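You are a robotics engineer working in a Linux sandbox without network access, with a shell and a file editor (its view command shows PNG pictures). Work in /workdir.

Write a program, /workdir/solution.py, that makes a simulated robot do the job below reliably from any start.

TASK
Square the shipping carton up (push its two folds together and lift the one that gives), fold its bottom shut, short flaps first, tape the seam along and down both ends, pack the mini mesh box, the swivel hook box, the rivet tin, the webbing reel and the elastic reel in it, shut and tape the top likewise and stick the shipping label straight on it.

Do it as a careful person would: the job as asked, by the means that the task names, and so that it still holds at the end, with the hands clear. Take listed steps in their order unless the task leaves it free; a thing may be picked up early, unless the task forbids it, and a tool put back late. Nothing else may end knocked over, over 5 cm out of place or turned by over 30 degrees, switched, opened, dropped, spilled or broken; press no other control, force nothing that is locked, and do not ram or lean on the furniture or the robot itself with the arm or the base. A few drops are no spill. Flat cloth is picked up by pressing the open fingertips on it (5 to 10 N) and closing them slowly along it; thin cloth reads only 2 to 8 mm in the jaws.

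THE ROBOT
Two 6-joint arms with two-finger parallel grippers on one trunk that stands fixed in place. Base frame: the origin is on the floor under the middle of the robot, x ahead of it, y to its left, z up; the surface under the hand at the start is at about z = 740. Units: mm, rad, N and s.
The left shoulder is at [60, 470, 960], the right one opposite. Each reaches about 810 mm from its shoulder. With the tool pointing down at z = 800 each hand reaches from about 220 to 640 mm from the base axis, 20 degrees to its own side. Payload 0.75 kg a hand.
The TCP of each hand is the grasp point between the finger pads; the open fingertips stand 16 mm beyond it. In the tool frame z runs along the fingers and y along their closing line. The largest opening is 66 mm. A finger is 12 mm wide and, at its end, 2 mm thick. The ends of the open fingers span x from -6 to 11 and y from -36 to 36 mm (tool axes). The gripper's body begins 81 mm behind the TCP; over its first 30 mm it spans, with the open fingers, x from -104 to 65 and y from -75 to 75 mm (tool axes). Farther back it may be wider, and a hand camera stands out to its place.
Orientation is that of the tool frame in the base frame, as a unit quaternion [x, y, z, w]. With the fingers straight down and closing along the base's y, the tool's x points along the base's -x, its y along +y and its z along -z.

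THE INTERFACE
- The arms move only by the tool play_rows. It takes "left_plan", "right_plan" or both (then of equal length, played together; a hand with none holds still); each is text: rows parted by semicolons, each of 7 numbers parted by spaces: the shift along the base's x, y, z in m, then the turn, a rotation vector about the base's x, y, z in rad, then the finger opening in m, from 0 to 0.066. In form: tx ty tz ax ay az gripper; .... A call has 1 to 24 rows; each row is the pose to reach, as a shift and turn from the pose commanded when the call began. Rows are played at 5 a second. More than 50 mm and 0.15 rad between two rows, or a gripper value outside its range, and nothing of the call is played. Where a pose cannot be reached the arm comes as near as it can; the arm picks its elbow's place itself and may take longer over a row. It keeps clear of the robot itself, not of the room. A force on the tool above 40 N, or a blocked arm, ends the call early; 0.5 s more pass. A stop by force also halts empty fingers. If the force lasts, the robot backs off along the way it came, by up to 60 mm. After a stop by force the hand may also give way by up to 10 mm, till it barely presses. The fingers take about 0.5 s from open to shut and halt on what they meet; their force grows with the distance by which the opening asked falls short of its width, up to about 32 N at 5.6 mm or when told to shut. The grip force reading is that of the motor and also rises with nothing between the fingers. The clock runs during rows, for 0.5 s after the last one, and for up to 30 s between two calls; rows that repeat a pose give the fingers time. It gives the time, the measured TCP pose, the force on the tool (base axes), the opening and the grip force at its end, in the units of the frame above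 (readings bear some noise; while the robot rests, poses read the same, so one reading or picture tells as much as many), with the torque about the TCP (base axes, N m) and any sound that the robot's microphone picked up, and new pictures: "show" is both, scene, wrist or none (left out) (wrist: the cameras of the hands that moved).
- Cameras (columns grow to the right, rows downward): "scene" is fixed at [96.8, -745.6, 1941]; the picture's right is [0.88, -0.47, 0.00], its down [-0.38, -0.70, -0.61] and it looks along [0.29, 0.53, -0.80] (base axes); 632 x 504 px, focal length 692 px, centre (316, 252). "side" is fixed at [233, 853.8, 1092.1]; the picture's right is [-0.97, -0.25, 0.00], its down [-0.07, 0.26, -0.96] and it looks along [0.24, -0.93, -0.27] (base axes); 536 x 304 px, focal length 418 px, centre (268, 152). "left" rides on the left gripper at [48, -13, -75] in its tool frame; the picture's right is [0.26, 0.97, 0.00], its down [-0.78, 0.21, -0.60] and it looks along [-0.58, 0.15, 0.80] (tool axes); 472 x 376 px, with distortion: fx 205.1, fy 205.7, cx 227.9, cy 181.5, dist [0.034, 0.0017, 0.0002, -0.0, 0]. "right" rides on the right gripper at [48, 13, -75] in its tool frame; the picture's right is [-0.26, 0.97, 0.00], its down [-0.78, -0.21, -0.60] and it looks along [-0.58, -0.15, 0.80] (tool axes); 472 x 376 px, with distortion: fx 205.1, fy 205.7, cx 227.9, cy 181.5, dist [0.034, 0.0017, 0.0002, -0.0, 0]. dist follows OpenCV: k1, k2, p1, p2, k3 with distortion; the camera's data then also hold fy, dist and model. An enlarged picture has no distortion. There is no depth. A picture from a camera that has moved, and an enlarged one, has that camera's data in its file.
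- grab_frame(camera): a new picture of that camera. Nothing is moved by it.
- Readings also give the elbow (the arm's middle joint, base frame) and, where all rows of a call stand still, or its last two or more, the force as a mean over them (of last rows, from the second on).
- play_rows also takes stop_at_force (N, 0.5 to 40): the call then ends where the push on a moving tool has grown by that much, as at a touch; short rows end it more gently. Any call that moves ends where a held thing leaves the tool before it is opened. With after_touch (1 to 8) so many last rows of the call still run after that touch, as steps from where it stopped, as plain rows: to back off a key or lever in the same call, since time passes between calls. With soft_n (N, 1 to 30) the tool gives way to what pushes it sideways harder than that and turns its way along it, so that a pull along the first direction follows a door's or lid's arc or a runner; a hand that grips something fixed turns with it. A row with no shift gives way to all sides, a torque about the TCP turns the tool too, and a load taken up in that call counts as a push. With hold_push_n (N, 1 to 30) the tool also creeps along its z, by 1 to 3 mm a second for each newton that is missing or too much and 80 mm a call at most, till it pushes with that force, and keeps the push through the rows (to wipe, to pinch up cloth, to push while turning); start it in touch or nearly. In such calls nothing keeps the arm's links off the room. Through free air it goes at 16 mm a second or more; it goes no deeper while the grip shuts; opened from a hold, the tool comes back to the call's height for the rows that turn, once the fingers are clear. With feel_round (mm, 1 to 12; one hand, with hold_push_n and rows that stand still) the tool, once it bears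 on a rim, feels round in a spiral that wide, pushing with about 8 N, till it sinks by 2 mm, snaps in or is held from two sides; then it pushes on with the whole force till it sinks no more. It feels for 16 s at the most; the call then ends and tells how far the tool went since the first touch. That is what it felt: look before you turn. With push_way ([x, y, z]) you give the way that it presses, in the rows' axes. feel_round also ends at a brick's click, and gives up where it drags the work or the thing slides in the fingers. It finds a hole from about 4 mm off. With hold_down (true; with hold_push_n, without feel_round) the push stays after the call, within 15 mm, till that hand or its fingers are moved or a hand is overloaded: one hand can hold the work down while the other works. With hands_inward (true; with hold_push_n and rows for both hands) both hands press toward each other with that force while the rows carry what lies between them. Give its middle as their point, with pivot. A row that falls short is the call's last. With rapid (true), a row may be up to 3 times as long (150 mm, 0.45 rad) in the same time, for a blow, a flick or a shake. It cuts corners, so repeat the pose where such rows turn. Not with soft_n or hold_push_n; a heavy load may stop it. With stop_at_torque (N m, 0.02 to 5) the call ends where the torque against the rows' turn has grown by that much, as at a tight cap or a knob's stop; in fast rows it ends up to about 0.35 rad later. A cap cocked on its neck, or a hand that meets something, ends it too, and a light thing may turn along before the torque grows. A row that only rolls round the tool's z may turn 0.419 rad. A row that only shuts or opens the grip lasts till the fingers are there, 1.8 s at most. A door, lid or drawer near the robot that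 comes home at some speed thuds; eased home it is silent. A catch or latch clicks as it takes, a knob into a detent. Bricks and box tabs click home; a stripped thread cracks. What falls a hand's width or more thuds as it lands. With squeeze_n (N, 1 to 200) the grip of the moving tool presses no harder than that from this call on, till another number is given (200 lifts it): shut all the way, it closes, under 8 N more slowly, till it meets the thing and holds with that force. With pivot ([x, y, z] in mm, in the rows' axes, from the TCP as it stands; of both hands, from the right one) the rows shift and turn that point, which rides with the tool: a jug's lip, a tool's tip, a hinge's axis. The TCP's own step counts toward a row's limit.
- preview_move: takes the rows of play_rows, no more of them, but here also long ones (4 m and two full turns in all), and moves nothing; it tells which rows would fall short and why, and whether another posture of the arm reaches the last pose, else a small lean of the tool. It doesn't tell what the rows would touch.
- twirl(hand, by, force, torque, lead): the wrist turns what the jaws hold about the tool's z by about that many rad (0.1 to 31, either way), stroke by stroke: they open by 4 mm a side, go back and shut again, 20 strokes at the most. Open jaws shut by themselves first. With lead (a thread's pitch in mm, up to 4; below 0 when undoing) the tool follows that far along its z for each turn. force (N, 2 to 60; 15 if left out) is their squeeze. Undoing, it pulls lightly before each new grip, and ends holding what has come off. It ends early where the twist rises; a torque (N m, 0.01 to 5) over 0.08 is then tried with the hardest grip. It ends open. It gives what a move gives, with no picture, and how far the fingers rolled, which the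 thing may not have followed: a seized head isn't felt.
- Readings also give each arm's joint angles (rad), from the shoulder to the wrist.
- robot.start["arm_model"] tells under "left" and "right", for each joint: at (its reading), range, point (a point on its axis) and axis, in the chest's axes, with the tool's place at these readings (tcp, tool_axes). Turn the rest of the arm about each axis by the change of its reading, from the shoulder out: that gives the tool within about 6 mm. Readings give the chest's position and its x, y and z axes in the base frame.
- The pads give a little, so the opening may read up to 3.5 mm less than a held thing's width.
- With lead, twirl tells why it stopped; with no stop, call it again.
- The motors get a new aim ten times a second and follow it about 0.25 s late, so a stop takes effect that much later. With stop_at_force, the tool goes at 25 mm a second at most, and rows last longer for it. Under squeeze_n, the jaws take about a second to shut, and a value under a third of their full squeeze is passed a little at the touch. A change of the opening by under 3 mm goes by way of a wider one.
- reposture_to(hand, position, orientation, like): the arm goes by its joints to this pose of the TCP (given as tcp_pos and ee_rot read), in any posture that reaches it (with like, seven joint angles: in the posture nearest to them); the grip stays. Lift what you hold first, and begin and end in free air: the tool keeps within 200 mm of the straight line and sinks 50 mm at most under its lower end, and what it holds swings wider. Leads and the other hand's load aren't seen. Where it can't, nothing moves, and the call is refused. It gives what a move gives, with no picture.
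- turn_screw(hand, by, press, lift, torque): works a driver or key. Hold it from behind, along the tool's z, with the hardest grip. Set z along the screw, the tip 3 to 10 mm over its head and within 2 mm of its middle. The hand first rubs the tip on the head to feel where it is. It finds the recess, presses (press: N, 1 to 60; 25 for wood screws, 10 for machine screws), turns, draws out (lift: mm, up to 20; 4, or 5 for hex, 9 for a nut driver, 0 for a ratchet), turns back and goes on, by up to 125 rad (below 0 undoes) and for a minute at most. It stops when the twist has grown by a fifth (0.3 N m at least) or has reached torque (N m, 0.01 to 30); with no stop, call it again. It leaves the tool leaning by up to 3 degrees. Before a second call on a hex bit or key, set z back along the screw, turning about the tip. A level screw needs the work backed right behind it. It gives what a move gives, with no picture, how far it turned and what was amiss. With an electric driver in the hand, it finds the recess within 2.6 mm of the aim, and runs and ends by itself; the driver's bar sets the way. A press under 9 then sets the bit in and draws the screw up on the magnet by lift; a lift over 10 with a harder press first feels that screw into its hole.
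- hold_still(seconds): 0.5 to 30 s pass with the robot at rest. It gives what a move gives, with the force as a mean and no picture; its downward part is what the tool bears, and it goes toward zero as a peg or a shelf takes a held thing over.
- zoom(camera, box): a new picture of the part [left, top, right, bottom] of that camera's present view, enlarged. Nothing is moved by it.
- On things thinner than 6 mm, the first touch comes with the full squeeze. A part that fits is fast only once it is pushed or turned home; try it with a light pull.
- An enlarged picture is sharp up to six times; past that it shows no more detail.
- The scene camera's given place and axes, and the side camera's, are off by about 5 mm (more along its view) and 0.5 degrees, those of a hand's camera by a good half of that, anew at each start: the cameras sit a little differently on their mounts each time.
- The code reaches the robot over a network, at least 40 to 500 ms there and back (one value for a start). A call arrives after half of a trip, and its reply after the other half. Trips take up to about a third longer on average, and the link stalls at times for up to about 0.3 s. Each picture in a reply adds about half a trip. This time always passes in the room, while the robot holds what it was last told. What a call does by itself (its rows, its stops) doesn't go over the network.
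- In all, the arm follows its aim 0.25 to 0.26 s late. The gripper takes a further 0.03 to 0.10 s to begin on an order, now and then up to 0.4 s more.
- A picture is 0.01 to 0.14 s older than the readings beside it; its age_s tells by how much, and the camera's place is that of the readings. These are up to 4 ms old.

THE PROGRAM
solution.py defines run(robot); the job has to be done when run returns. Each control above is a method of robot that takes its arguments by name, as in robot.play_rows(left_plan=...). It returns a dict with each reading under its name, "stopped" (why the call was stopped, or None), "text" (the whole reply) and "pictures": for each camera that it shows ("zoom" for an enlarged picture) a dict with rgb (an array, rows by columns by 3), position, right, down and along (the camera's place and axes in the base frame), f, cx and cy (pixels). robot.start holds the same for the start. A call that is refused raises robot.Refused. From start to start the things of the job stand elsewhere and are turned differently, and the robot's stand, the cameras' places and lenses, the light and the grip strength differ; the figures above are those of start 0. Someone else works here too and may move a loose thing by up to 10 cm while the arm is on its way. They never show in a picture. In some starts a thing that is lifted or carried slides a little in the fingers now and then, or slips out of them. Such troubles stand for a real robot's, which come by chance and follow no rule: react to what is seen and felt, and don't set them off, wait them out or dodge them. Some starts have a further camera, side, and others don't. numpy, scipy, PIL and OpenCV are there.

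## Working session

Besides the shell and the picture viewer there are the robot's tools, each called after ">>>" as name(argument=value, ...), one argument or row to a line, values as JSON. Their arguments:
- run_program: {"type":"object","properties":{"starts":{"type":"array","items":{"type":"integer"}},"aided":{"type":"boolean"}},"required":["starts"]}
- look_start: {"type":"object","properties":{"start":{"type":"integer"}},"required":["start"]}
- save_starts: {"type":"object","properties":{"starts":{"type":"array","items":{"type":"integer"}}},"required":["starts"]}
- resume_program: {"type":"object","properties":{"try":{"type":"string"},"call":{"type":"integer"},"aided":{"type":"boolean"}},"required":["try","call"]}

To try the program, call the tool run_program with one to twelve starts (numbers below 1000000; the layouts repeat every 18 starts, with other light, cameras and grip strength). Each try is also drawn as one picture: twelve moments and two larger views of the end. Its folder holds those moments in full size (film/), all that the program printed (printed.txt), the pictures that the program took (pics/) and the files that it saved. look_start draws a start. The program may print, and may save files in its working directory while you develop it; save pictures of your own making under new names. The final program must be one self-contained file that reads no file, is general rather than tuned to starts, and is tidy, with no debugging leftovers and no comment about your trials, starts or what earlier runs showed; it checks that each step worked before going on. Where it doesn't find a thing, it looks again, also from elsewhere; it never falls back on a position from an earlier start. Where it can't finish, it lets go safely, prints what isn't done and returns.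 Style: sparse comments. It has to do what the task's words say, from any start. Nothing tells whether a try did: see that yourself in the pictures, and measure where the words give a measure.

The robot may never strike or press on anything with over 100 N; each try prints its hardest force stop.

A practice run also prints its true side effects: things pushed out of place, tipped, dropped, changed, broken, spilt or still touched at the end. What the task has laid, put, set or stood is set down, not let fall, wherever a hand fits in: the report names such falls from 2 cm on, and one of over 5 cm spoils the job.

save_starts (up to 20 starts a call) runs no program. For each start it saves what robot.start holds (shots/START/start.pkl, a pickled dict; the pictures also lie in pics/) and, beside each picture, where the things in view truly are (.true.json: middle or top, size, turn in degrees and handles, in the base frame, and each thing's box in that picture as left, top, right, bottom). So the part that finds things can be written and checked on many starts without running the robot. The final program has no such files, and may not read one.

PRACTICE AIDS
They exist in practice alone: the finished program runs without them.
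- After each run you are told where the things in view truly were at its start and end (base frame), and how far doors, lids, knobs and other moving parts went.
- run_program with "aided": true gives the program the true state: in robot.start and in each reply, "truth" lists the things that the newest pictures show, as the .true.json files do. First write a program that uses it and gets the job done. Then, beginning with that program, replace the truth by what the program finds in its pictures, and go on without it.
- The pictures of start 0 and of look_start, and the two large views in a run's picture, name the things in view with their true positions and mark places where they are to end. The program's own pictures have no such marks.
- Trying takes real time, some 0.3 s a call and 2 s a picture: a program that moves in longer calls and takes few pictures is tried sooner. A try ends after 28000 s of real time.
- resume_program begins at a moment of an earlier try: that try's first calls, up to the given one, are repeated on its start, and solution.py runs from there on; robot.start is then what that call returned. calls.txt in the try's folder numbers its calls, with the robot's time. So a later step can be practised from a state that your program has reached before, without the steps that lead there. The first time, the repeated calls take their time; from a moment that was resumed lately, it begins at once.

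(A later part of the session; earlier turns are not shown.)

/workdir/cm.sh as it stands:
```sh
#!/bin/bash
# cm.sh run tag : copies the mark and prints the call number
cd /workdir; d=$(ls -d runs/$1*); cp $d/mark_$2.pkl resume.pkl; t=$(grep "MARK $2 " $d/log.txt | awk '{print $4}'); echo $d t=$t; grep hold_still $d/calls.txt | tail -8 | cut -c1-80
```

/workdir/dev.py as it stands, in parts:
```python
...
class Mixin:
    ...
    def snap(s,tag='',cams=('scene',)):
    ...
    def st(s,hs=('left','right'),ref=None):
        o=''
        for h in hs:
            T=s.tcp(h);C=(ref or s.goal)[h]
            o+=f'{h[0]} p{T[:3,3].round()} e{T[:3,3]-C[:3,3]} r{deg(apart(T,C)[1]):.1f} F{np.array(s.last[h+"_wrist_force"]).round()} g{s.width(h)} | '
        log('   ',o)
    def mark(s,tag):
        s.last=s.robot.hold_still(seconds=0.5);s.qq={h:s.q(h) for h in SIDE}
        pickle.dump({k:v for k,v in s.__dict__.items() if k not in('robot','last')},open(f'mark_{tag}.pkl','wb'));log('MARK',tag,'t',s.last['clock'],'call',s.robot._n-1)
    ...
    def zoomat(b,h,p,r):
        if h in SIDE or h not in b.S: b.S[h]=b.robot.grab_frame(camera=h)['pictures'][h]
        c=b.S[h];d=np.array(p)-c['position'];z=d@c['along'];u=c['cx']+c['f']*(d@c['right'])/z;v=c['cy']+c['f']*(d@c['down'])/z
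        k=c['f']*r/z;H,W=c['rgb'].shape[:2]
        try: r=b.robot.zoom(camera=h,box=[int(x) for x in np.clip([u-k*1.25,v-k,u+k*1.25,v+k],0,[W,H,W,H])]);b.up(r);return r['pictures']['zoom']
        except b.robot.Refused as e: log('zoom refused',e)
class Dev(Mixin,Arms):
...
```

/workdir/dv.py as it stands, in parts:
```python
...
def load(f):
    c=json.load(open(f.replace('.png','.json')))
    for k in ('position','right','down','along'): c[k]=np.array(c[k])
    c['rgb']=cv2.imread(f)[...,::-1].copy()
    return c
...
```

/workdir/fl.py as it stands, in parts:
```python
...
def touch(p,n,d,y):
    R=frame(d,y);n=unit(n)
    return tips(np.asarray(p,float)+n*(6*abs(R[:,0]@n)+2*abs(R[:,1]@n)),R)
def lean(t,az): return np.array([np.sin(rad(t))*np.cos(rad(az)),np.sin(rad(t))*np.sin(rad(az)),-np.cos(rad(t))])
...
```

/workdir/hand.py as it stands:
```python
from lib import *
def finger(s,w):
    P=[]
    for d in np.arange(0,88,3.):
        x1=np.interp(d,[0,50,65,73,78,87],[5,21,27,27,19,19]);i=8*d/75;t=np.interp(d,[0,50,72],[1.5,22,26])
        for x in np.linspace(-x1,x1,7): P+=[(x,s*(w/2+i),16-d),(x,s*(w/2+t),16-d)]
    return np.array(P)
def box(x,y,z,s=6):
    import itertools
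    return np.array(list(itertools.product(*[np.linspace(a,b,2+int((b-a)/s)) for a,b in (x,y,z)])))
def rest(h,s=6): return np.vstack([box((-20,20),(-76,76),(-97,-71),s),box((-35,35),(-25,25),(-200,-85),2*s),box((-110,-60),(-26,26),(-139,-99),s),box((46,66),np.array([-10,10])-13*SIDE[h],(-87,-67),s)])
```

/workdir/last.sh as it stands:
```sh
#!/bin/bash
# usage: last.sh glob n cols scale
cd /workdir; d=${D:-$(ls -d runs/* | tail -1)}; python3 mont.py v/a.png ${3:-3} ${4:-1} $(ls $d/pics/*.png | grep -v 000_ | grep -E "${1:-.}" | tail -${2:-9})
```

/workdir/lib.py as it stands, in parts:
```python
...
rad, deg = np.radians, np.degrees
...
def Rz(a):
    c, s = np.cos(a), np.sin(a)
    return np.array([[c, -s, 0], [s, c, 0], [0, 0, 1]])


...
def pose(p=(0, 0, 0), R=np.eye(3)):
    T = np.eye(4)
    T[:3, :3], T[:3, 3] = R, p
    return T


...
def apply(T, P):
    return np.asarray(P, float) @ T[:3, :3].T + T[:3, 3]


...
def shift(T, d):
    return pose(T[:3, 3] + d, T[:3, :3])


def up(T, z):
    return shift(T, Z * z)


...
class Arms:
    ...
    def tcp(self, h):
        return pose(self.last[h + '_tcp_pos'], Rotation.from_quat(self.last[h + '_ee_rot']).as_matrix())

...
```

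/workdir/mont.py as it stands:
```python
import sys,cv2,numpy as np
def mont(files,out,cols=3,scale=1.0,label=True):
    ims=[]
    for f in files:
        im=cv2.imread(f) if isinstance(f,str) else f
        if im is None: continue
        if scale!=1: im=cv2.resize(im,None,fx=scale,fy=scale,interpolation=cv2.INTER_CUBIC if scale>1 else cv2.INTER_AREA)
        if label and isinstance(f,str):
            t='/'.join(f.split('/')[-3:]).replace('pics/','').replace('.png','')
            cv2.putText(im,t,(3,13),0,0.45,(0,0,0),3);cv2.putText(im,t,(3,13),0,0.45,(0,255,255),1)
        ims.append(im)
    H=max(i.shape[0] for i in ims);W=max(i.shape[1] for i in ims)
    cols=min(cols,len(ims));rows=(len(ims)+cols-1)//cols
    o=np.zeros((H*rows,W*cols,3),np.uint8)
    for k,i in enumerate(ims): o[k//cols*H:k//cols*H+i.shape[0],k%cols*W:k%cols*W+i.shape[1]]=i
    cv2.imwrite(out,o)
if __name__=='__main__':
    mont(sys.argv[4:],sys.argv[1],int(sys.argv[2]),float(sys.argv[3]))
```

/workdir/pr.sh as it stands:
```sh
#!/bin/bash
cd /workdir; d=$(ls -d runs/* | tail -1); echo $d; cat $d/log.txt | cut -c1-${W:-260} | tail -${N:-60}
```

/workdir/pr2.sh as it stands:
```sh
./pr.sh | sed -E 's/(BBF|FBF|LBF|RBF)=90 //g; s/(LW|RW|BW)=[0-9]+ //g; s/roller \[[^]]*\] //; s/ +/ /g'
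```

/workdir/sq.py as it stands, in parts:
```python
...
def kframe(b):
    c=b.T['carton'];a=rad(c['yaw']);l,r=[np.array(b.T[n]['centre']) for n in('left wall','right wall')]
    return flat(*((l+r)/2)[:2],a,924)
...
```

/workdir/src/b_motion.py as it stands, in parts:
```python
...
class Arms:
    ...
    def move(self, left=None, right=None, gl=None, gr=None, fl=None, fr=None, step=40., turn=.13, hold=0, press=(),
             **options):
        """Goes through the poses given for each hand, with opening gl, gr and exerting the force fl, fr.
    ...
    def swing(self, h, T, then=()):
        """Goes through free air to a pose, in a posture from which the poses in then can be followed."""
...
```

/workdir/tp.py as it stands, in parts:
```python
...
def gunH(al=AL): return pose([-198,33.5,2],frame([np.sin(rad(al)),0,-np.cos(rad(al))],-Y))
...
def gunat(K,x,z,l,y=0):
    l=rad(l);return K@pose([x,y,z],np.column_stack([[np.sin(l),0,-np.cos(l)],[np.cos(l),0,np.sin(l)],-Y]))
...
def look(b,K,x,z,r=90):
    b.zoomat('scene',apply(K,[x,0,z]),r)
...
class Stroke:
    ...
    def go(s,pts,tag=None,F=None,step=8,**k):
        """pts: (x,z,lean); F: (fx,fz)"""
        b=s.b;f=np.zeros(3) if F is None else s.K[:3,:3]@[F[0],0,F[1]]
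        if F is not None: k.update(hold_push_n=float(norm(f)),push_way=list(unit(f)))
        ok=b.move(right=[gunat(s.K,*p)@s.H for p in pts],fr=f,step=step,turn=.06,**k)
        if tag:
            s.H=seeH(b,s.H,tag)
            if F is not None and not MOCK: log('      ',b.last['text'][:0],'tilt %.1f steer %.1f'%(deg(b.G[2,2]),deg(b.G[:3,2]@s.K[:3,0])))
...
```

```bash
cd /workdir && W=800 ./pr2.sh; ./last.sh zoom 6 3 1
```

```text
runs/060_start13
resumed
[] t=190.8 carton[ 344 -111 876]y-31.0t90 
[near] t=193.4 carton[ 344 -111 876]y-31.0t90 
 inK [157.7 2.6 -44.4] H [-212.1 38.6 4.5] alpha 36 pry -0 []
 r p[ 549. -139. 1093.] e[0. 0. 0.] r0.0 F[11. 5. -2.] g21.7 | 
[near] t=194.5 carton[ 344 -111 876]y-31.0t90 
 inK [136.7 -7.4 -44.2] H [-211.9 37.6 3.9] alpha 35 pry 3 []
 r p[ 539. -133. 1092.] e[0. 0. 0.] r0.0 F[11. 5. -3.] g21.7 | 
[touch] t=196.5 carton[ 344 -111 876]y-31.0t90 
 inK [136.3 -1.1 -46.2] H [-211.5 38.6 4.7] alpha 36 pry -0 []
 r p[ 527. -126. 1091.] e[0. 0. 0.] r0.0 F[14. 3. -3.] g21.7 | 
 tilt 0.0 steer -1.1
clock: 196.5
left_tcp_pos: [365.9, -11.7, 950.3]
left_ee_rot: [0.311, 0.878, -0.108, 0.348]
left_wrist_force: [2.6, -0.3, 15.4]
left_mean force: [2.27, -0.35, 14.77]
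left_moment: [0.13, -0.25, -0.07]
left_grip_width: 54.1
left_grasp_force: 0.1
left_joint angles: [1.114, 0.394, 0.0, 1.576, 2.529, -0.571, -2.286]
left_elbow: [135.5, 317.5, 1215.6]
right_tcp_pos: [527.0, -126.5, 1091.2]
right_ee_rot: [-0.405, 0.793, 0.218, 0.399]
right_wrist_force: [13.7, 3.0, -2.7]
right_mean force: [13.44, 2.4, -2.55]
right_moment: [-0.42, -0.45, 0.16]
right_grip_width: 21.7
right_grasp_force: 30.1
right_joint angles: [0.51, 0.25, 0.0, 1.414, 0.609, 0.682, -0.754]
right_elbow: [175.5, -403.2, 1235.9]
right jo
[wall] t=198.3 carton[ 343 -111 876]y-31.0t90 
 inK [135.8 3.9 -10.2] H [-212.2 37.7 3.9] alpha 37 pry -3 []
 r p[ 530. -127. 1127.] e[0. 0. 0.] r0.0 F[-5. -6. -9.] g22.0 | 
 tilt -1.0 steer -2.3
[over] t=200.8 carton[ 343 -111 876]y-31.0t90 
 inK [113.1 3.7 33.7] H [-214.2 35.9 4.1] alpha 36 pry -1 []
 r p[ 529. -121. 1169.] e[0. 0. 0.] r0.0 F[12. 6. 1.] g21.7 | 
[over] t=201.8 carton[ 343 -111 876]y-31.0t90 
 inK [120. 1.3 20.5] H [-213.7 36.6 4.2] alpha 36 pry -4 []
 r p[ 522. -122. 1158.] e[0. 0. 0.] r0.0 F[11. 6. 0.] g21.7 | 
[touch] t=203.9 carton[ 343 -111 876]y-31.0t90 
 inK [135.3 -15.5 -14.9] H [-213.1 36.7 4. ] alpha 36 pry 0 []
 r p[ 528. -130. 1123.] e[0. 0. 0.] r0.0 F[ 5. 2. -0.] g21.7 | 
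 tilt 1.9 steer 6.7
[top] t=205.9 carton[ 343 -111 876]y-31.0t90 
 inK [136. -12.9 -12.7] H [-212.6 38.4 4.4] alpha 35 pry -3 []
 r p[ 506. -118. 1127.] e[0. 0. 0.] r0.0 F[14. 2. -2.] g22.7 | 
 tilt 2.0 steer 0.4
[top] t=208.2 carton[ 333 -114 876]y-33.0t90 
 inK [135.4 -17.2 -2.9] H [-212.9 38.8 5.3] alpha 28 pry -0 []
 r p[ 479. -98. 1136.] e[0. 0. 0.] r0.0 F[16. 2. -2.] g27.5 | 
 tilt 6.9 steer 7.8
MARK top t 209.4 call 24
```

View /workdir/v/a.png

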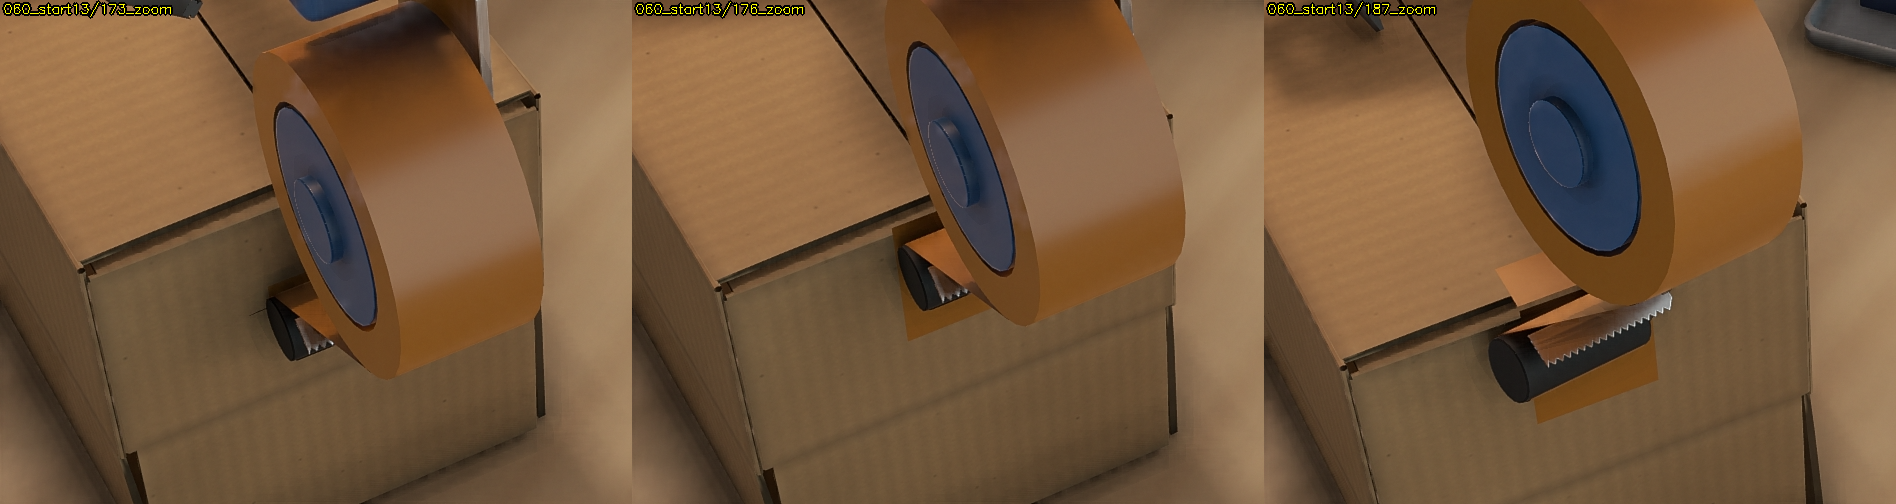

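```bash
cd /workdir; cat > solution.py <<'E'
import sys
sys.path.insert(0,'/workdir')
from tp import *
@guard
def run(robot):
    b=Dev(robot);b.snap()
    K=kframe(b);H=pose([-213,37,4.3],gunH(36)[:3,:3]);S=Stroke(b,K,H)
    b.move(right=gunat(K,160,-45,0)@H,step=15)
    S.go([(150,-40,0)]);S.go([(138,-40,0)])
    S.go([(136,-40,0)],None,(-4,0),hold=5)
    S.go([(136,-8,0)],'wall',(-4,0))
    S.go([(137,30,0),(108,32,0)]);S.go([(108,20,0)],'over')
    S.go([(108,17,0)],'touch',(0,-5),hold=5);look(b,K,100,0)
    S.go([(75,17,0)],'top',(0,-5))
    S.go([(50,17,0)],'top',(0,-5));look(b,K,100,0)
    b.mark('top')
    L=b.tcp('left');b.move(left=up(L,25),fl=0,step=15);b.snap('leftoff');b.move(left=shift(up(L,90),-60*K[:3,0]+150*K[:3,1]))
    B=lambda z:K@touch([10,58,z],Z,lean(45,-80),Rz(rad(-80))@Y)
    b.swing('left',shift(up(B(5),120),150*K[:3,1]),[B(5)]);b.move(left=B(35));b.snap('',['left']);b.move(left=B(5),step=8,press=both);b.move(fl=-10*Z);b.st();b.snap('beside',['left','scene'])
    b.mark('mid')
    S.go([(0,17,10)],'top',(0,-5))
    S.go([(-55,17,25)],'top',(0,-5))
    S.go([(-108,17,40)],'top',(0,-5));look(b,K,-20,0,170);b.snap('',['left'])
    b.mark('end')
    S.go([(-108,24,40),(-142,22,48),(-142,-15,48)],'off')
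    S.go([(-136,-15,48)],'touch',(4,0),hold=5)
    S.go([(-136,-45,48)],'down',(4,0));look(b,K,-124,0,120);b.snap('',['left','side'])
    b.mark('down')
E
python3 mock.py
```

```text
  reposture left [-0.5  0.8 -1.2 -2.1  2.3  1.4]
  ! solution.py 19 {'lease': -16}
t 100 calls 50
```

>>> resume_program(
  try="056_start13",
  call=132,
  aided=true,
)

```text
start 13: the program ran to its end; ended at 240 s after 49 calls; force stops 0; side effects: order carton back bottom is still touched; tape gun is still touched; tape gun does not stay where it was left; picture: runs/061_start13/film.png
truly, at the start (base frame, mm): shipping carton middle [465.0, 38.0, 742.0], turned -100.0 degrees; mini mesh box middle [406.0, 343.0, 762.0], turned 97.0 degrees; shipping carton inside top [421.0, 46.0, 828.0], turned -100.0 degrees; swivel hook box middle [496.0, 309.0, 757.0], turned 97.0 degrees; rivet tin middle [484.0, 410.0, 756.0], turned 97.0 degrees; webbing reel middle [583.0, 314.0, 759.0], turned 97.0 degrees; elastic reel middle [571.0, 413.0, 765.0], turned 97.0 degrees; shipping label middle [672.0, -316.0, 815.0], turned -122.0 degrees; picking tray middle [496.0, 354.0, 746.0], turned 97.0 degrees; shipping carton back bottom flap middle [342.0, -112.0, 752.0], turned to 0.0 degrees (shut 90.0, open 0.0); shipping carton front bottom flap middle [373.0, 55.0, 742.0], turned to 0.0 degrees (shut 90.0, open 0.0); shipping carton back wall middle [435.0, -129.0, 752.0], turned to 178.0 degrees (shut 90.0, open 0.0); shipping carton left bottom flap middle [383.0, 89.0, 749.0], turned to 0.0 degrees (shut 90.0, open 0.0); shipping carton left wall middle [471.0, 73.0, 749.0], turned to 2.0 degrees (shut 90.0, open 0.0); shipping carton left top flap middle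 [560.0, 57.0, 749.0], turned to 0.0 degrees (shut 90.0, open 0.0); shipping carton back top flap middle [527.0, -146.0, 752.0], turned to 0.0 degrees (shut 90.0, open 0.0)
truly, at the end (base frame, mm): shipping carton middle [345.0, -110.0, 876.0], turned -31.0 degrees; mini mesh box middle [406.0, 343.0, 762.0], turned 97.0 degrees; shipping carton inside top [390.0, -36.0, 921.0], turned -31.0 degrees; swivel hook box middle [496.0, 309.0, 757.0], turned 97.0 degrees; rivet tin middle [484.0, 410.0, 756.0], turned 97.0 degrees; webbing reel middle [583.0, 314.0, 759.0], turned 97.0 degrees; elastic reel middle [571.0, 413.0, 765.0], turned 97.0 degrees; shipping label middle [672.0, -316.0, 815.0], turned -122.0 degrees; shipping carton back bottom flap middle [416.0, -1.0, 927.0], turned to 90.3 degrees (shut 90.0, open 0.0); shipping carton back wall middle [438.0, 36.0, 876.0], turned to 91.6 degrees (shut 90.0, open 0.0); blue tape gun middle [216.0, 63.0, 1006.0], turned -32.0 degrees; shipping carton right bottom flap middle [460.0, -77.0, 923.0], turned to 90.0 degrees (shut 90.0, open 0.0); shipping carton left bottom flap middle [324.0, 2.0, 923.0], turned to 90.0 degrees (shut 90.0, open 0.0); shipping carton front bottom flap middle [368.0, -73.0, 927.0], turned to 90.2 degrees (shut 90.0, open 0.0); shipping carton right wall middle [496.0, -100.0, 876.0], turned to 88.4 degrees (shut 90.0, open 0.0); shipping carton left wall middle [287.0, 26.0, 876.0], turned to 88.4 degrees (shut 90.0, open 0.0)
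truly, parts that move: shipping carton back bottom flap turns from 90 (shut) to 0 (open) degrees: 0 at the start, 0 to 90.3 on the way, 90.3 at the end; shipping carton front bottom flap turns from 90 (shut) to 0 (open) degrees: 0 at the start, 0 to 90.3 on the way, 90.2 at the end; shipping carton back wall turns from 90 (shut) to 0 (open) degrees: 178 at the start, 91.6 to 178 on the way, 91.6 at the end; shipping carton left bottom flap turns from 90 (shut) to 0 (open) degrees: 0 at the start, 0 to 90 on the way, 90 at the end; shipping carton left wall turns from 90 (shut) to 0 (open) degrees: 2 at the start, 2 to 88.4 on the way, 88.4 at the end; shipping carton left top flap turns from 90 (shut) to 0 (open) degrees: 0 at the start, 0 to 0 on the way, 0 at the end; shipping carton back top flap turns from 90 (shut) to 0 (open) degrees: 0 at the start, -0.2 to 0.1 on the way, 0.1 at the end; shipping carton right bottom flap turns from 90 (shut) to 0 (open) degrees: 90 at the start, 90 to 90 on the way, 90 at the end
```

```bash
cd /workdir && W=300 ./pr2.sh; ./last.sh 'zoom|left|side' 9 3 1
```

```text
runs/061_start13
resumed
[] t=190.8 carton[ 344 -111 876]y-31.0t90 
[wall] t=197.9 carton[ 344 -111 876]y-31.0t90 
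 inK [136. -2.2 -16.6] H [-211.7 37.8 4.7] alpha 36 pry -4 []
 r p[ 525. -122. 1121.] e[0. 0. 0.] r0.0 F[ 4. -1. -9.] g21.8 | 
 tilt 1.0 steer -1.4
[over] t=201.9 carton[ 343 -111 876]y-31.0t90 
 inK [105. 0.4 23.1] H [-213.5 36.5 4. ] alpha 36 pry -1 []
 r p[ 512. -116. 1160.] e[0. 0. 0.] r0.0 F[-0. 0. -1.] g21.5 | 
[touch] t=204.0 carton[ 343 -111 876]y-31.0t90 
 inK [106. -1.8 16.7] H [-212. 37.3 4. ] alpha 36 pry -2 []
 r p[ 511. -117. 1152.] e[0. 0. 0.] r0.0 F[3. 2. 3.] g21.5 | 
 tilt 0.0 steer -1.5
[top] t=205.7 carton[ 343 -111 876]y-31.0t90 
 inK [79.3 -1.2 16.2] H [-212.3 36.7 3.7] alpha 36 pry -1 []
 r p[ 487. -101. 1153.] e[0. 0. 0.] r0.0 F[7. 3. 5.] g21.5 | 
 tilt -0.0 steer -0.0
[top] t=207.2 carton[ 343 -111 876]y-31.0t90 
 inK [50.5 0.1 16.2] H [-212. 35.9 3.8] alpha 36 pry -2 []
 r p[ 462. -84. 1152.] e[0. 0. 0.] r0.0 F[7. 3. 4.] g21.5 | 
 tilt 0.0 steer 0.1
MARK top t 208.4 call 19
[leftoff] t=209.6 carton[ 343 -110 876]y-31.0t90 
[] t=216.5 carton[ 344 -109 876]y-31.0t90 
 l p[434. 22. 942.] e[ 0. 3.9 -3. ] r0.3 F[ 4. -2. 14.] g54.1 | r p[ 460. -84. 1152.] e[-1.7 0.4 -0.2] r0.1 F[5. 3. 4.] g21.5 | 
[beside] t=219.6 carton[ 344 -109 876]y-31.0t90 
MARK mid t 220.8 call 30
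[top] t=223.6 carton[ 344 -109 876]y-31.0t90 
 inK [-0.7 -0.7 16.7] H [-208.9 35.4 3.7] alpha 37 pry -2 []
 r p[ 386. -39. 1153.] e[0. 0. 0.] r0.0 F[6. 5. 5.] g21.5 | 
 tilt 0.0 steer 0.6
[top] t=227.1 carton[ 344 -109 876]y-31.0t90 
 inK [-50.9 4.4 16.8] H [-204.6 34.2 4. ] alpha 38 pry -2 []
 r p[ 294. 17. 1139.] e[0. 0. 0.] r0.0 F[ 0. -2. 3.] g21.5 | 
 tilt -1.0 steer 1.3
[top] t=230.3 carton[ 344 -109 876]y-31.0t90 
 inK [-97. 0.5 16.2] H [-201.4 32.2 3.9] alpha 38 pry -3 []
 r p[ 207. 67. 1109.] e[0. 0. 0.] r0.0 F[ 1. -8. 1.] g21.9 | 
 tilt 0.0 steer 1.4
[] t=230.3 carton[ 344 -109 876]y-31.0t90 
MARK end t 231.6 call 39
[off] t=235.2 carton[ 344 -109 876]y-31.0t90 
 inK [-160.4 -0.9 -28.3] H [-200.2 33. 3. ] alpha 39 pry -2 []
 r p[ 152. 99. 1063.] e[0. 0. 0.] r0.0 F[-1. 2. -1.] g21.6 | 
[touch] t=237.3 carton[ 345 -110 876]y-31.0t90 
 inK [-135.2 -0.4 -20.2] H [-200.5 31.6 3.4] alpha 39 pry 1 []
 r p[ 175. 89. 1071.] e[0. 0. 0.] r0.0 F[-4. 8. -6.] g22.3 | 
 tilt -0.0 steer -0.2
[down] t=239.0 carton[ 345 -110 876]y-31.0t90 
 inK [-135.9 -7.1 -53. ] H [-200. 31.8 4. ] alpha 38 pry 1 []
 r p[ 168. 90. 1034.] e[0. 0. 0.] r0.0 F[-3. 4. -1.] g23.0 | 
 tilt 0.0 steer -2.1
[] t=239.0 carton[ 345 -110 876]y-31.0t90 
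MARK down t 240.4 call 49
```

View /workdir/v/a.png

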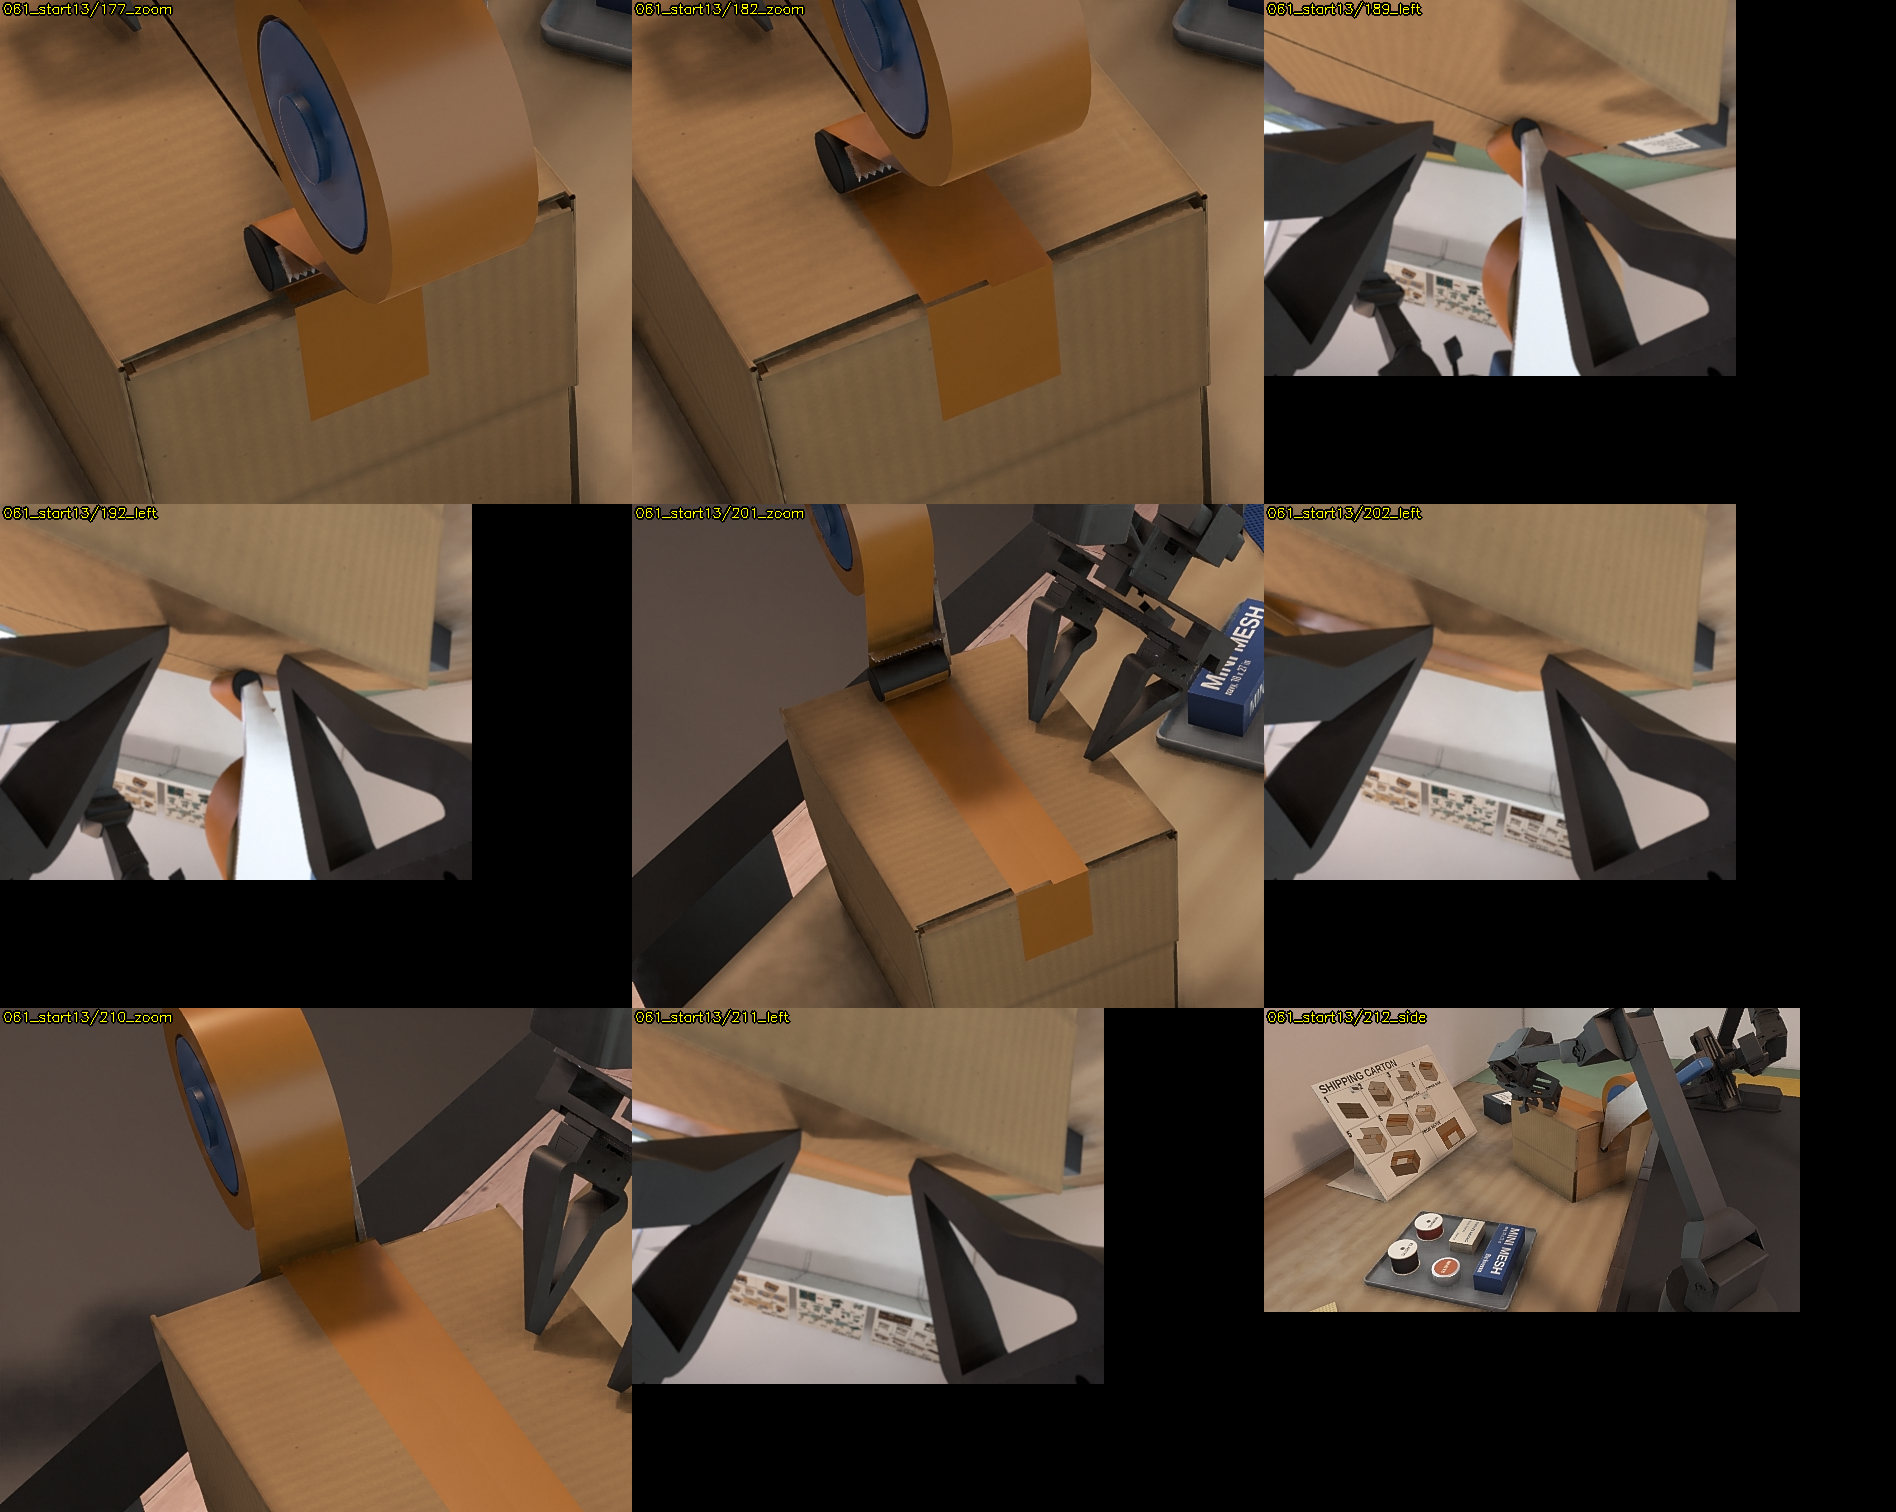

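```bash
cd /workdir; ./cm.sh 061 down; cat > solution.py <<'E'
import sys
sys.path.insert(0,'/workdir')
from tp import *
@guard
def run(robot):
    b=Dev(robot);b.snap()
    K=kframe(b);H=pose([-200,32,4],gunH(38)[:3,:3]);S=Stroke(b,K,H)
    see=lambda:b.zoomat('side',apply(K,[-130,0,-20]),70)
    see()
    S.go([(-136,-52,38)],'tilt',(4,0));see()
    S.go([(-139,-52,28)],'tilt',(4,0));see()
    S.go([(-155,-52,28)],'away');see()
    S.go([(-175,-45,35)],'away');see()
    S.go([(-180,40,35)],'away',step=15);see()
    b.mark('cut')
E
python3 mock.py
```

```text
runs/061_start13 t=240.4
71 106.3 s hold_still
82 124.5 s hold_still
112 162.6 s hold_still
132 190.8 s hold_still
151 208.4 s hold_still
162 220.8 s hold_still
171 231.6 s hold_still
181 240.4 s hold_still
t 59 calls 20
```

>>> resume_program(
  try="061_start13",
  call=181,
  aided=true,
)

```text
start 13: the program ran to its end; ended at 250 s after 19 calls; force stops 0; side effects: order carton back bottom is still touched; tape gun is still touched; picture: runs/062_start13/film.png
truly, at the start (base frame, mm): shipping carton middle [465.0, 38.0, 742.0], turned -100.0 degrees; mini mesh box middle [406.0, 343.0, 762.0], turned 97.0 degrees; shipping carton inside top [421.0, 46.0, 828.0], turned -100.0 degrees; swivel hook box middle [496.0, 309.0, 757.0], turned 97.0 degrees; rivet tin middle [484.0, 410.0, 756.0], turned 97.0 degrees; webbing reel middle [583.0, 314.0, 759.0], turned 97.0 degrees; elastic reel middle [571.0, 413.0, 765.0], turned 97.0 degrees; shipping label middle [672.0, -316.0, 815.0], turned -122.0 degrees; picking tray middle [496.0, 354.0, 746.0], turned 97.0 degrees; shipping carton back bottom flap middle [342.0, -112.0, 752.0], turned to 0.0 degrees (shut 90.0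, open 0.0); shipping carton front bottom flap middle [373.0, 55.0, 742.0], turned to 0.0 degrees (shut 90.0, open 0.0); shipping carton back wall middle [435.0, -129.0, 752.0], turned to 178.0 degrees (shut 90.0, open 0.0); shipping carton left bottom flap middle [383.0, 89.0, 749.0], turned to 0.0 degrees (shut 90.0, open 0.0); shipping carton left wall middle [471.0, 73.0, 749.0], turned to 2.0 degrees (shut 90.0, open 0.0); shipping carton left top flap middle [560.0, 57.0, 749.0], turned to 0.0 degrees (shut 90.0, open 0.0); shipping carton back top flap middle [527.0, -146.0, 752.0], turned to 0.0 degrees (shut 90.0, open 0.0)
truly, at the end (base frame, mm): shipping carton middle [346.0, -110.0, 876.0], turned -31.0 degrees; mini mesh box middle [406.0, 343.0, 762.0], turned 97.0 degrees; shipping carton inside top [390.0, -35.0, 921.0], turned -31.0 degrees; swivel hook box middle [496.0, 309.0, 757.0], turned 97.0 degrees; rivet tin middle [484.0, 410.0, 756.0], turned 97.0 degrees; webbing reel middle [583.0, 314.0, 759.0], turned 97.0 degrees; elastic reel middle [571.0, 413.0, 765.0], turned 97.0 degrees; shipping label middle [672.0, -316.0, 815.0], turned -122.0 degrees; shipping carton back bottom flap middle [417.0, 0.0, 927.0], turned to 90.3 degrees (shut 90.0, open 0.0); shipping carton back wall middle [439.0, 37.0, 876.0], turned to 91.6 degrees (shut 90.0, open 0.0); blue tape gun middle [202.0, 77.0, 1109.0], turned -32.0 degrees; shipping carton right bottom flap middle [460.0, -76.0, 923.0], turned to 90.0 degrees (shut 90.0, open 0.0); shipping carton left bottom flap middle [324.0, 3.0, 923.0], turned to 90.0 degrees (shut 90.0, open 0.0); shipping carton front bottom flap middle [368.0, -73.0, 927.0], turned to 90.2 degrees (shut 90.0, open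 0.0); shipping carton right wall middle [497.0, -99.0, 876.0], turned to 88.4 degrees (shut 90.0, open 0.0); shipping carton left wall middle [288.0, 26.0, 876.0], turned to 88.4 degrees (shut 90.0, open 0.0)
truly, parts that move: shipping carton back bottom flap turns from 90 (shut) to 0 (open) degrees: 0 at the start, 0 to 90.3 on the way, 90.3 at the end; shipping carton front bottom flap turns from 90 (shut) to 0 (open) degrees: 0 at the start, 0 to 90.3 on the way, 90.2 at the end; shipping carton back wall turns from 90 (shut) to 0 (open) degrees: 178 at the start, 91.6 to 178 on the way, 91.6 at the end; shipping carton left bottom flap turns from 90 (shut) to 0 (open) degrees: 0 at the start, 0 to 90 on the way, 90 at the end; shipping carton left wall turns from 90 (shut) to 0 (open) degrees: 2 at the start, 2 to 88.4 on the way, 88.4 at the end; shipping carton left top flap turns from 90 (shut) to 0 (open) degrees: 0 at the start, 0 to 0 on the way, 0 at the end; shipping carton back top flap turns from 90 (shut) to 0 (open) degrees: 0 at the start, -0.2 to 0 on the way, -0.2 at the end; shipping carton right bottom flap turns from 90 (shut) to 0 (open) degrees: 90 at the start, 90 to 90 on the way, 90 at the end
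```

```bash
cd /workdir && W=300 ./pr2.sh; ./last.sh 'zoom' 6 3 1
```

```text
runs/062_start13
resumed
[] t=240.3 carton[ 345 -110 876]y-31.0t90 
[tilt] t=241.9 carton[ 346 -110 876]y-31.0t90 
 inK [-136.8 -1.9 -54.2] H [-201.1 32.8 4.3] alpha 37 pry 0 []
 r p[ 192. 80. 1050.] e[0. 0. 0.] r0.0 F[-5. 11. -2.] g23.0 | 
 tilt 0.0 steer -1.8
[tilt] t=243.4 carton[ 346 -110 876]y-31.0t90 
 inK [-145.7 -2. -50. ] H [-202.4 34. 4.4] alpha 36 pry 0 []
 r p[ 212. 65. 1070.] e[0. 0. 0.] r0.0 F[-4. 12. -2.] g23.0 | 
 tilt -0.0 steer -0.5
[away] t=244.7 carton[ 346 -110 876]y-31.0t90 
 inK [-165.2 -2.1 -56.2] H [-202.7 34. 4.8] alpha 36 pry -1 []
 r p[ 197. 74. 1064.] e[0. 0. 0.] r0.0 F[ 0. -8. -6.] g23.0 | 
[away] t=246.5 carton[ 346 -110 876]y-31.0t90 
 inK [-174.4 -2.5 -46.1] H [-202.1 32.4 4.1] alpha 36 pry -0 []
 r p[ 163. 92. 1062.] e[0. 0. 0.] r0.0 F[ 1. -9. -6.] g23.0 | 
[away] t=248.4 carton[ 346 -110 876]y-31.0t90 
 inK [-183. -1.2 39.8] H [-202.8 31.9 3.1] alpha 36 pry -0 []
 r p[ 158. 101. 1149.] e[0. 0. 0.] r0.0 F[ 1. -10. -9.] g23.0 | 
MARK cut t 249.7 call 19
```

View /workdir/v/a.png

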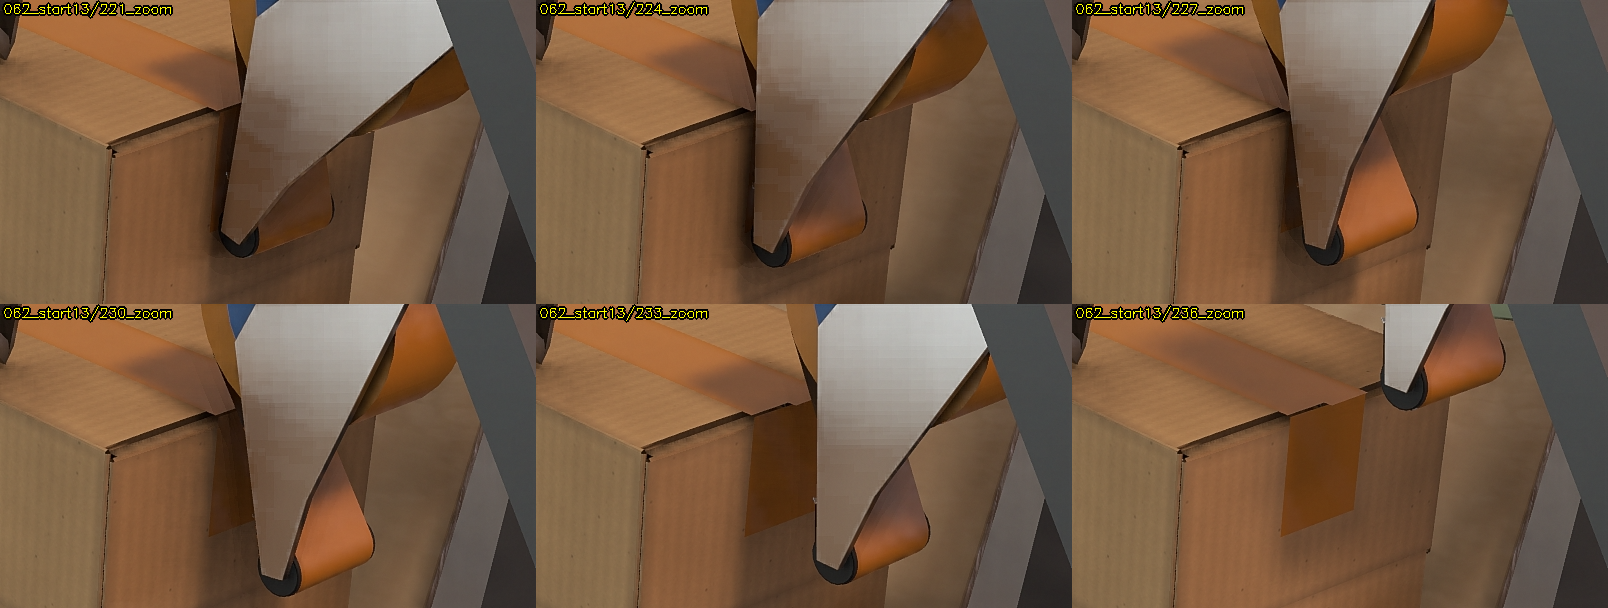

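```bash
cd /workdir
./cm.sh 062 cut; cat runs/056_start13/solution.py; cat runs/056_start13/log.txt | cut -c1-200 | head -30; cat hand.py; python3 - <<'E'
import json,glob
for s in range(18):
    import pickle
    for f in sorted(glob.glob(f'/workdir/shots/{s}/pics/*.true.json')):
        d=json.load(open(f))
        d=d if isinstance(d,list) else d.get('things',d)
        for t in d:
            if 'gun' in t['name']: print(s,f[-22:],t['centre'],t['yaw'])
E
cat lay.py plan.py
```

```text
runs/062_start13 t=249.7
82 124.5 s hold_still
112 162.6 s hold_still
132 190.8 s hold_still
151 208.4 s hold_still
162 220.4 s hold_still
171 231.3 s hold_still
181 240.3 s hold_still
200 249.7 s hold_still
import sys
sys.path.insert(0,'/workdir')
from tp import *
@guard
def run(robot):
    b=Dev(robot);b.snap()
    K=kframe(b);H=b.H=fetch(b,K,gunlying(b.T['blue tape gun']))
    b.mark('gun')
    G=lambda x,z,l:gunat(K,x,z,l)@H;u=K[:3,0]
    b.move(right=G(150,-45,-15));b.settle(right=G(150,-45,-15));H=seeH(b,H,'near')
    b.move(right=G(136,-45,-15),step=6,press=both);b.move(fr=-3*u,hold=3);seeH(b,H,'touch');look(b,K,124,-30)
    b.move(right=G(136,-5,-15),step=6);seeH(b,H,'up');look(b,K,124,-30)
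    A=rad(np.array([0,30,60,90]))
    b.move(right=[G(124+12*np.cos(a),5+12*np.sin(a),-15+deg(a)/6) for a in A],fr=[-3*np.cos(a)*u-6*np.sin(a)*Z for a in A],step=4);seeH(b,H,'corner');look(b,K,124,-30)
    b.move(right=G(60,17,0),fr=-10*Z,step=6);seeH(b,H,'top');look(b,K,100,-10)
    b.mark('top')
resumed
[] t=162.6 BBF=90 BW=92 carton[ 344 -111  876]y-31.0t90 FBF=90 LBF=90 LW=88 RBF=90 RW=88 
[pivoted] t=176.6 BBF=90 BW=92 carton[ 344 -111  876]y-31.0t90 FBF=90 LBF=90 LW=88 RBF=90 
   roller [ 595.7 -436.9  764.7] inK [ 381.1 -236.9 -159.3] H [-205.7   34.3    2. ] alpha 40 pry 4 []
    r p[ 440. -392.  896.] e[0. 0. 0.] r0.0 F[-7. -0. -2.] g22.8 | 
[rolled] t=180.4 BBF=90 BW=92 carton[ 344 -111  876]y-31.0t90 FBF=90 LBF=90 LW=88 RBF=90 
   roller [ 599.5 -470.4  757.9] inK [ 401.7 -263.6 -166.1] H [-207.4   33.6    5.3] alpha 37 pry 5 []
    r p[ 519. -422.  946.] e[0. 0. 0.] r0.0 F[-9.  2.  1.] g21.5 | 
[air] t=189.9 BBF=90 BW=92 carton[ 344 -111  876]y-31.0t90 FBF=90 LBF=90 LW=88 RBF=90 
   roller [ 530.4 -144.7  857.1] inK [174.7 -20.1 -66.9] H [-214.    35.5    6.2] alpha 34 pry 1 []
    r p[ 610. -171. 1057.] e[0. 0. 0.] r0.0 F[ 8.  3. -1.] g21.5 | 
MARK gun t 191.1 call 20
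STOP 192.3 stopped in row 1 (right hand): the force on the tool passed its limit at 40 N (the readings are from after the stop); th
[near] t=194.8 BBF=88 BW=92 carton[ 344 -111  876]y-31.0t90 FBF=89 LBF=90 LW=88 RBF=90 
   roller [ 514.7 -117.   873.7] inK [146.7  -4.  -50.3] H [-215.2   36.9    6.6] alpha 34 pry 1 []
    r p[ 591. -169. 1072.] e[0. 0. 0.] r0.0 F[ 8.  2. -2.] g21.5 | 
[touch] t=197.4 BBF=87 BW=92 carton[ 344 -111  876]y-31.0t90 FBF=88 LBF=90 LW=88 RBF=90 
   roller [ 509.9 -108.3  882.7] inK [138.1   1.  -41.3] H [-214.9   37.     6.1] alpha 34 pry 0 []
    r p[ 582. -158. 1082.] e[-0.8  2.2  5.2] r0.3 F[12.  2. -4.] g21.5 | 
[up] t=199.6 BBF=87 BW=92 carton[ 344 -111  876]y-31.0t90 FBF=88 LBF=90 LW=88 RBF=90 
   roller [ 506.7 -108.8  928.1] inK [135.7  -1.1   4.1] H [-214.3   34.9    6.4] alpha 34 pry 3 []
    r p[ 579. -157. 1127.] e[-3.6  3.8 10. ] r0.8 F[-9. -4. -7.] g21.5 | 
[corner] t=205.0 BBF=86 BW=92 carton[ 344 -111  876]y-31.0t90 FBF=87 LBF=90 LW=88 RBF=90 
   roller [ 501.9 -108.8  934.3] inK [131.5  -3.6  10.3] H [-211.7   36.3    5.8] alpha 35 pry 1 []
    r p[ 528. -126. 1147.] e[ 2.4  0.4 -9.3] r2.0 F[ 9.  4. -1.] g21.5 | 
[top] t=208.0 BBF=86 BW=92 carton[ 344 -111  876]y-31.0t90 FBF=87 LBF=90 LW=88 RBF=90 
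   roller [ 499.5 -114.1  932.9] inK [132.2  -9.4   8.9] H [-211.    38.     5.9] alpha 36 pry -5 []
    r p[ 489. -114. 1147.] e[ 18.1 -20.5  -9.1] r8.1 F[13.  2.  1.] g22.3 | 
MARK top t 209.2 call 39
from lib import *
def finger(s,w):
    P=[]
    for d in np.arange(0,88,3.):
        x1=np.interp(d,[0,50,65,73,78,87],[5,21,27,27,19,19]);i=8*d/75;t=np.interp(d,[0,50,72],[1.5,22,26])
        for x in np.linspace(-x1,x1,7): P+=[(x,s*(w/2+i),16-d),(x,s*(w/2+t),16-d)]
    return np.array(P)
def box(x,y,z,s=6):
    import itertools
    return np.array(list(itertools.product(*[np.linspace(a,b,2+int((b-a)/s)) for a,b in (x,y,z)])))
def rest(h,s=6): return np.vstack([box((-20,20),(-76,76),(-97,-71),s),box((-35,35),(-25,25),(-200,-85),2*s),box((-110,-60),(-26,26),(-139,-99),s),box((46,66),np.array([-10,10])-13*SIDE[h],(-87,-67),s)])
9 ics/000_left.true.json [434.0, -308.0, 769.0] 16.0
9 cs/000_right.true.json [434.0, -308.0, 769.0] 16.0
9 cs/000_scene.true.json [434.0, -308.0, 769.0] 16.0
9 ics/000_side.true.json [434.0, -308.0, 769.0] 16.0
12 ics/000_left.true.json [410.0, -294.0, 769.0] 0.0
12 cs/000_right.true.json [410.0, -294.0, 769.0] 0.0
12 cs/000_scene.true.json [410.0, -294.0, 769.0] 0.0
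12 ics/000_side.true.json [410.0, -294.0, 769.0] 0.0
import json,glob,numpy as np
def things(s):
    T={}
    for f in glob.glob(f'/workdir/shots/{s}/pics/*.true.json'):
        for t in json.load(open(f))['things']: T[t['name'].replace('shipping carton ','').replace('shipping ','')]=t
    return T
from lib import *
from lay import things
def draw(s,k=.42):
    t={n.replace('shipping ',''):v for n,v in things(s).items()}
    im=np.full((int(560*k),int(1100*k),3),255,np.uint8)
    P=lambda p:(int((560-p[1])*k),int((760-p[0])*k))
    def rect(T,x0,x1,y0,y1,c):cv2.polylines(im,[np.array([P(apply(T,[x,y,0])) for x,y in((x0,y0),(x1,y0),(x1,y1),(x0,y1))])],True,c,1,cv2.LINE_AA)
    F=lambda n:flat(*t[n]['centre'][:2],rad(t[n]['yaw']))
    C=F('carton');rect(C,-120,290,-136,136,(0,90,160));rect(C,-120,120,-50,50,(0,90,160))
    for n in t:
        if 'carton' in n or 'gun' in n or 'size' not in t[n] or 'centre' not in t[n]:continue
        a,b=np.array(t[n]['size'][:2])/2;rect(F(n),-a,a,-b,b,(90,90,90))
    g=[n for n in t if 'gun' in n]
    if g:
        G=F(g[0])@pose([141.5,-50.5,0]);cv2.circle(im,P(apply(G,[-108,58,0])),int(55*k),(0,120,255));cv2.circle(im,P(G[:3,3]),int(12*k),(0,0,0));rect(G,-295,-174,22,45,(255,0,0))
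    cv2.line(im,P([225,560]),P([225,-560]),(200,200,200));cv2.putText(im,str(s),(2,14),0,.5,(0,0,255))
    return im
if __name__=='__main__':
    cv2.imwrite('v/a.png',np.vstack([np.hstack([draw(3*r+c) for c in range(3)]) for r in range(6)]))
```

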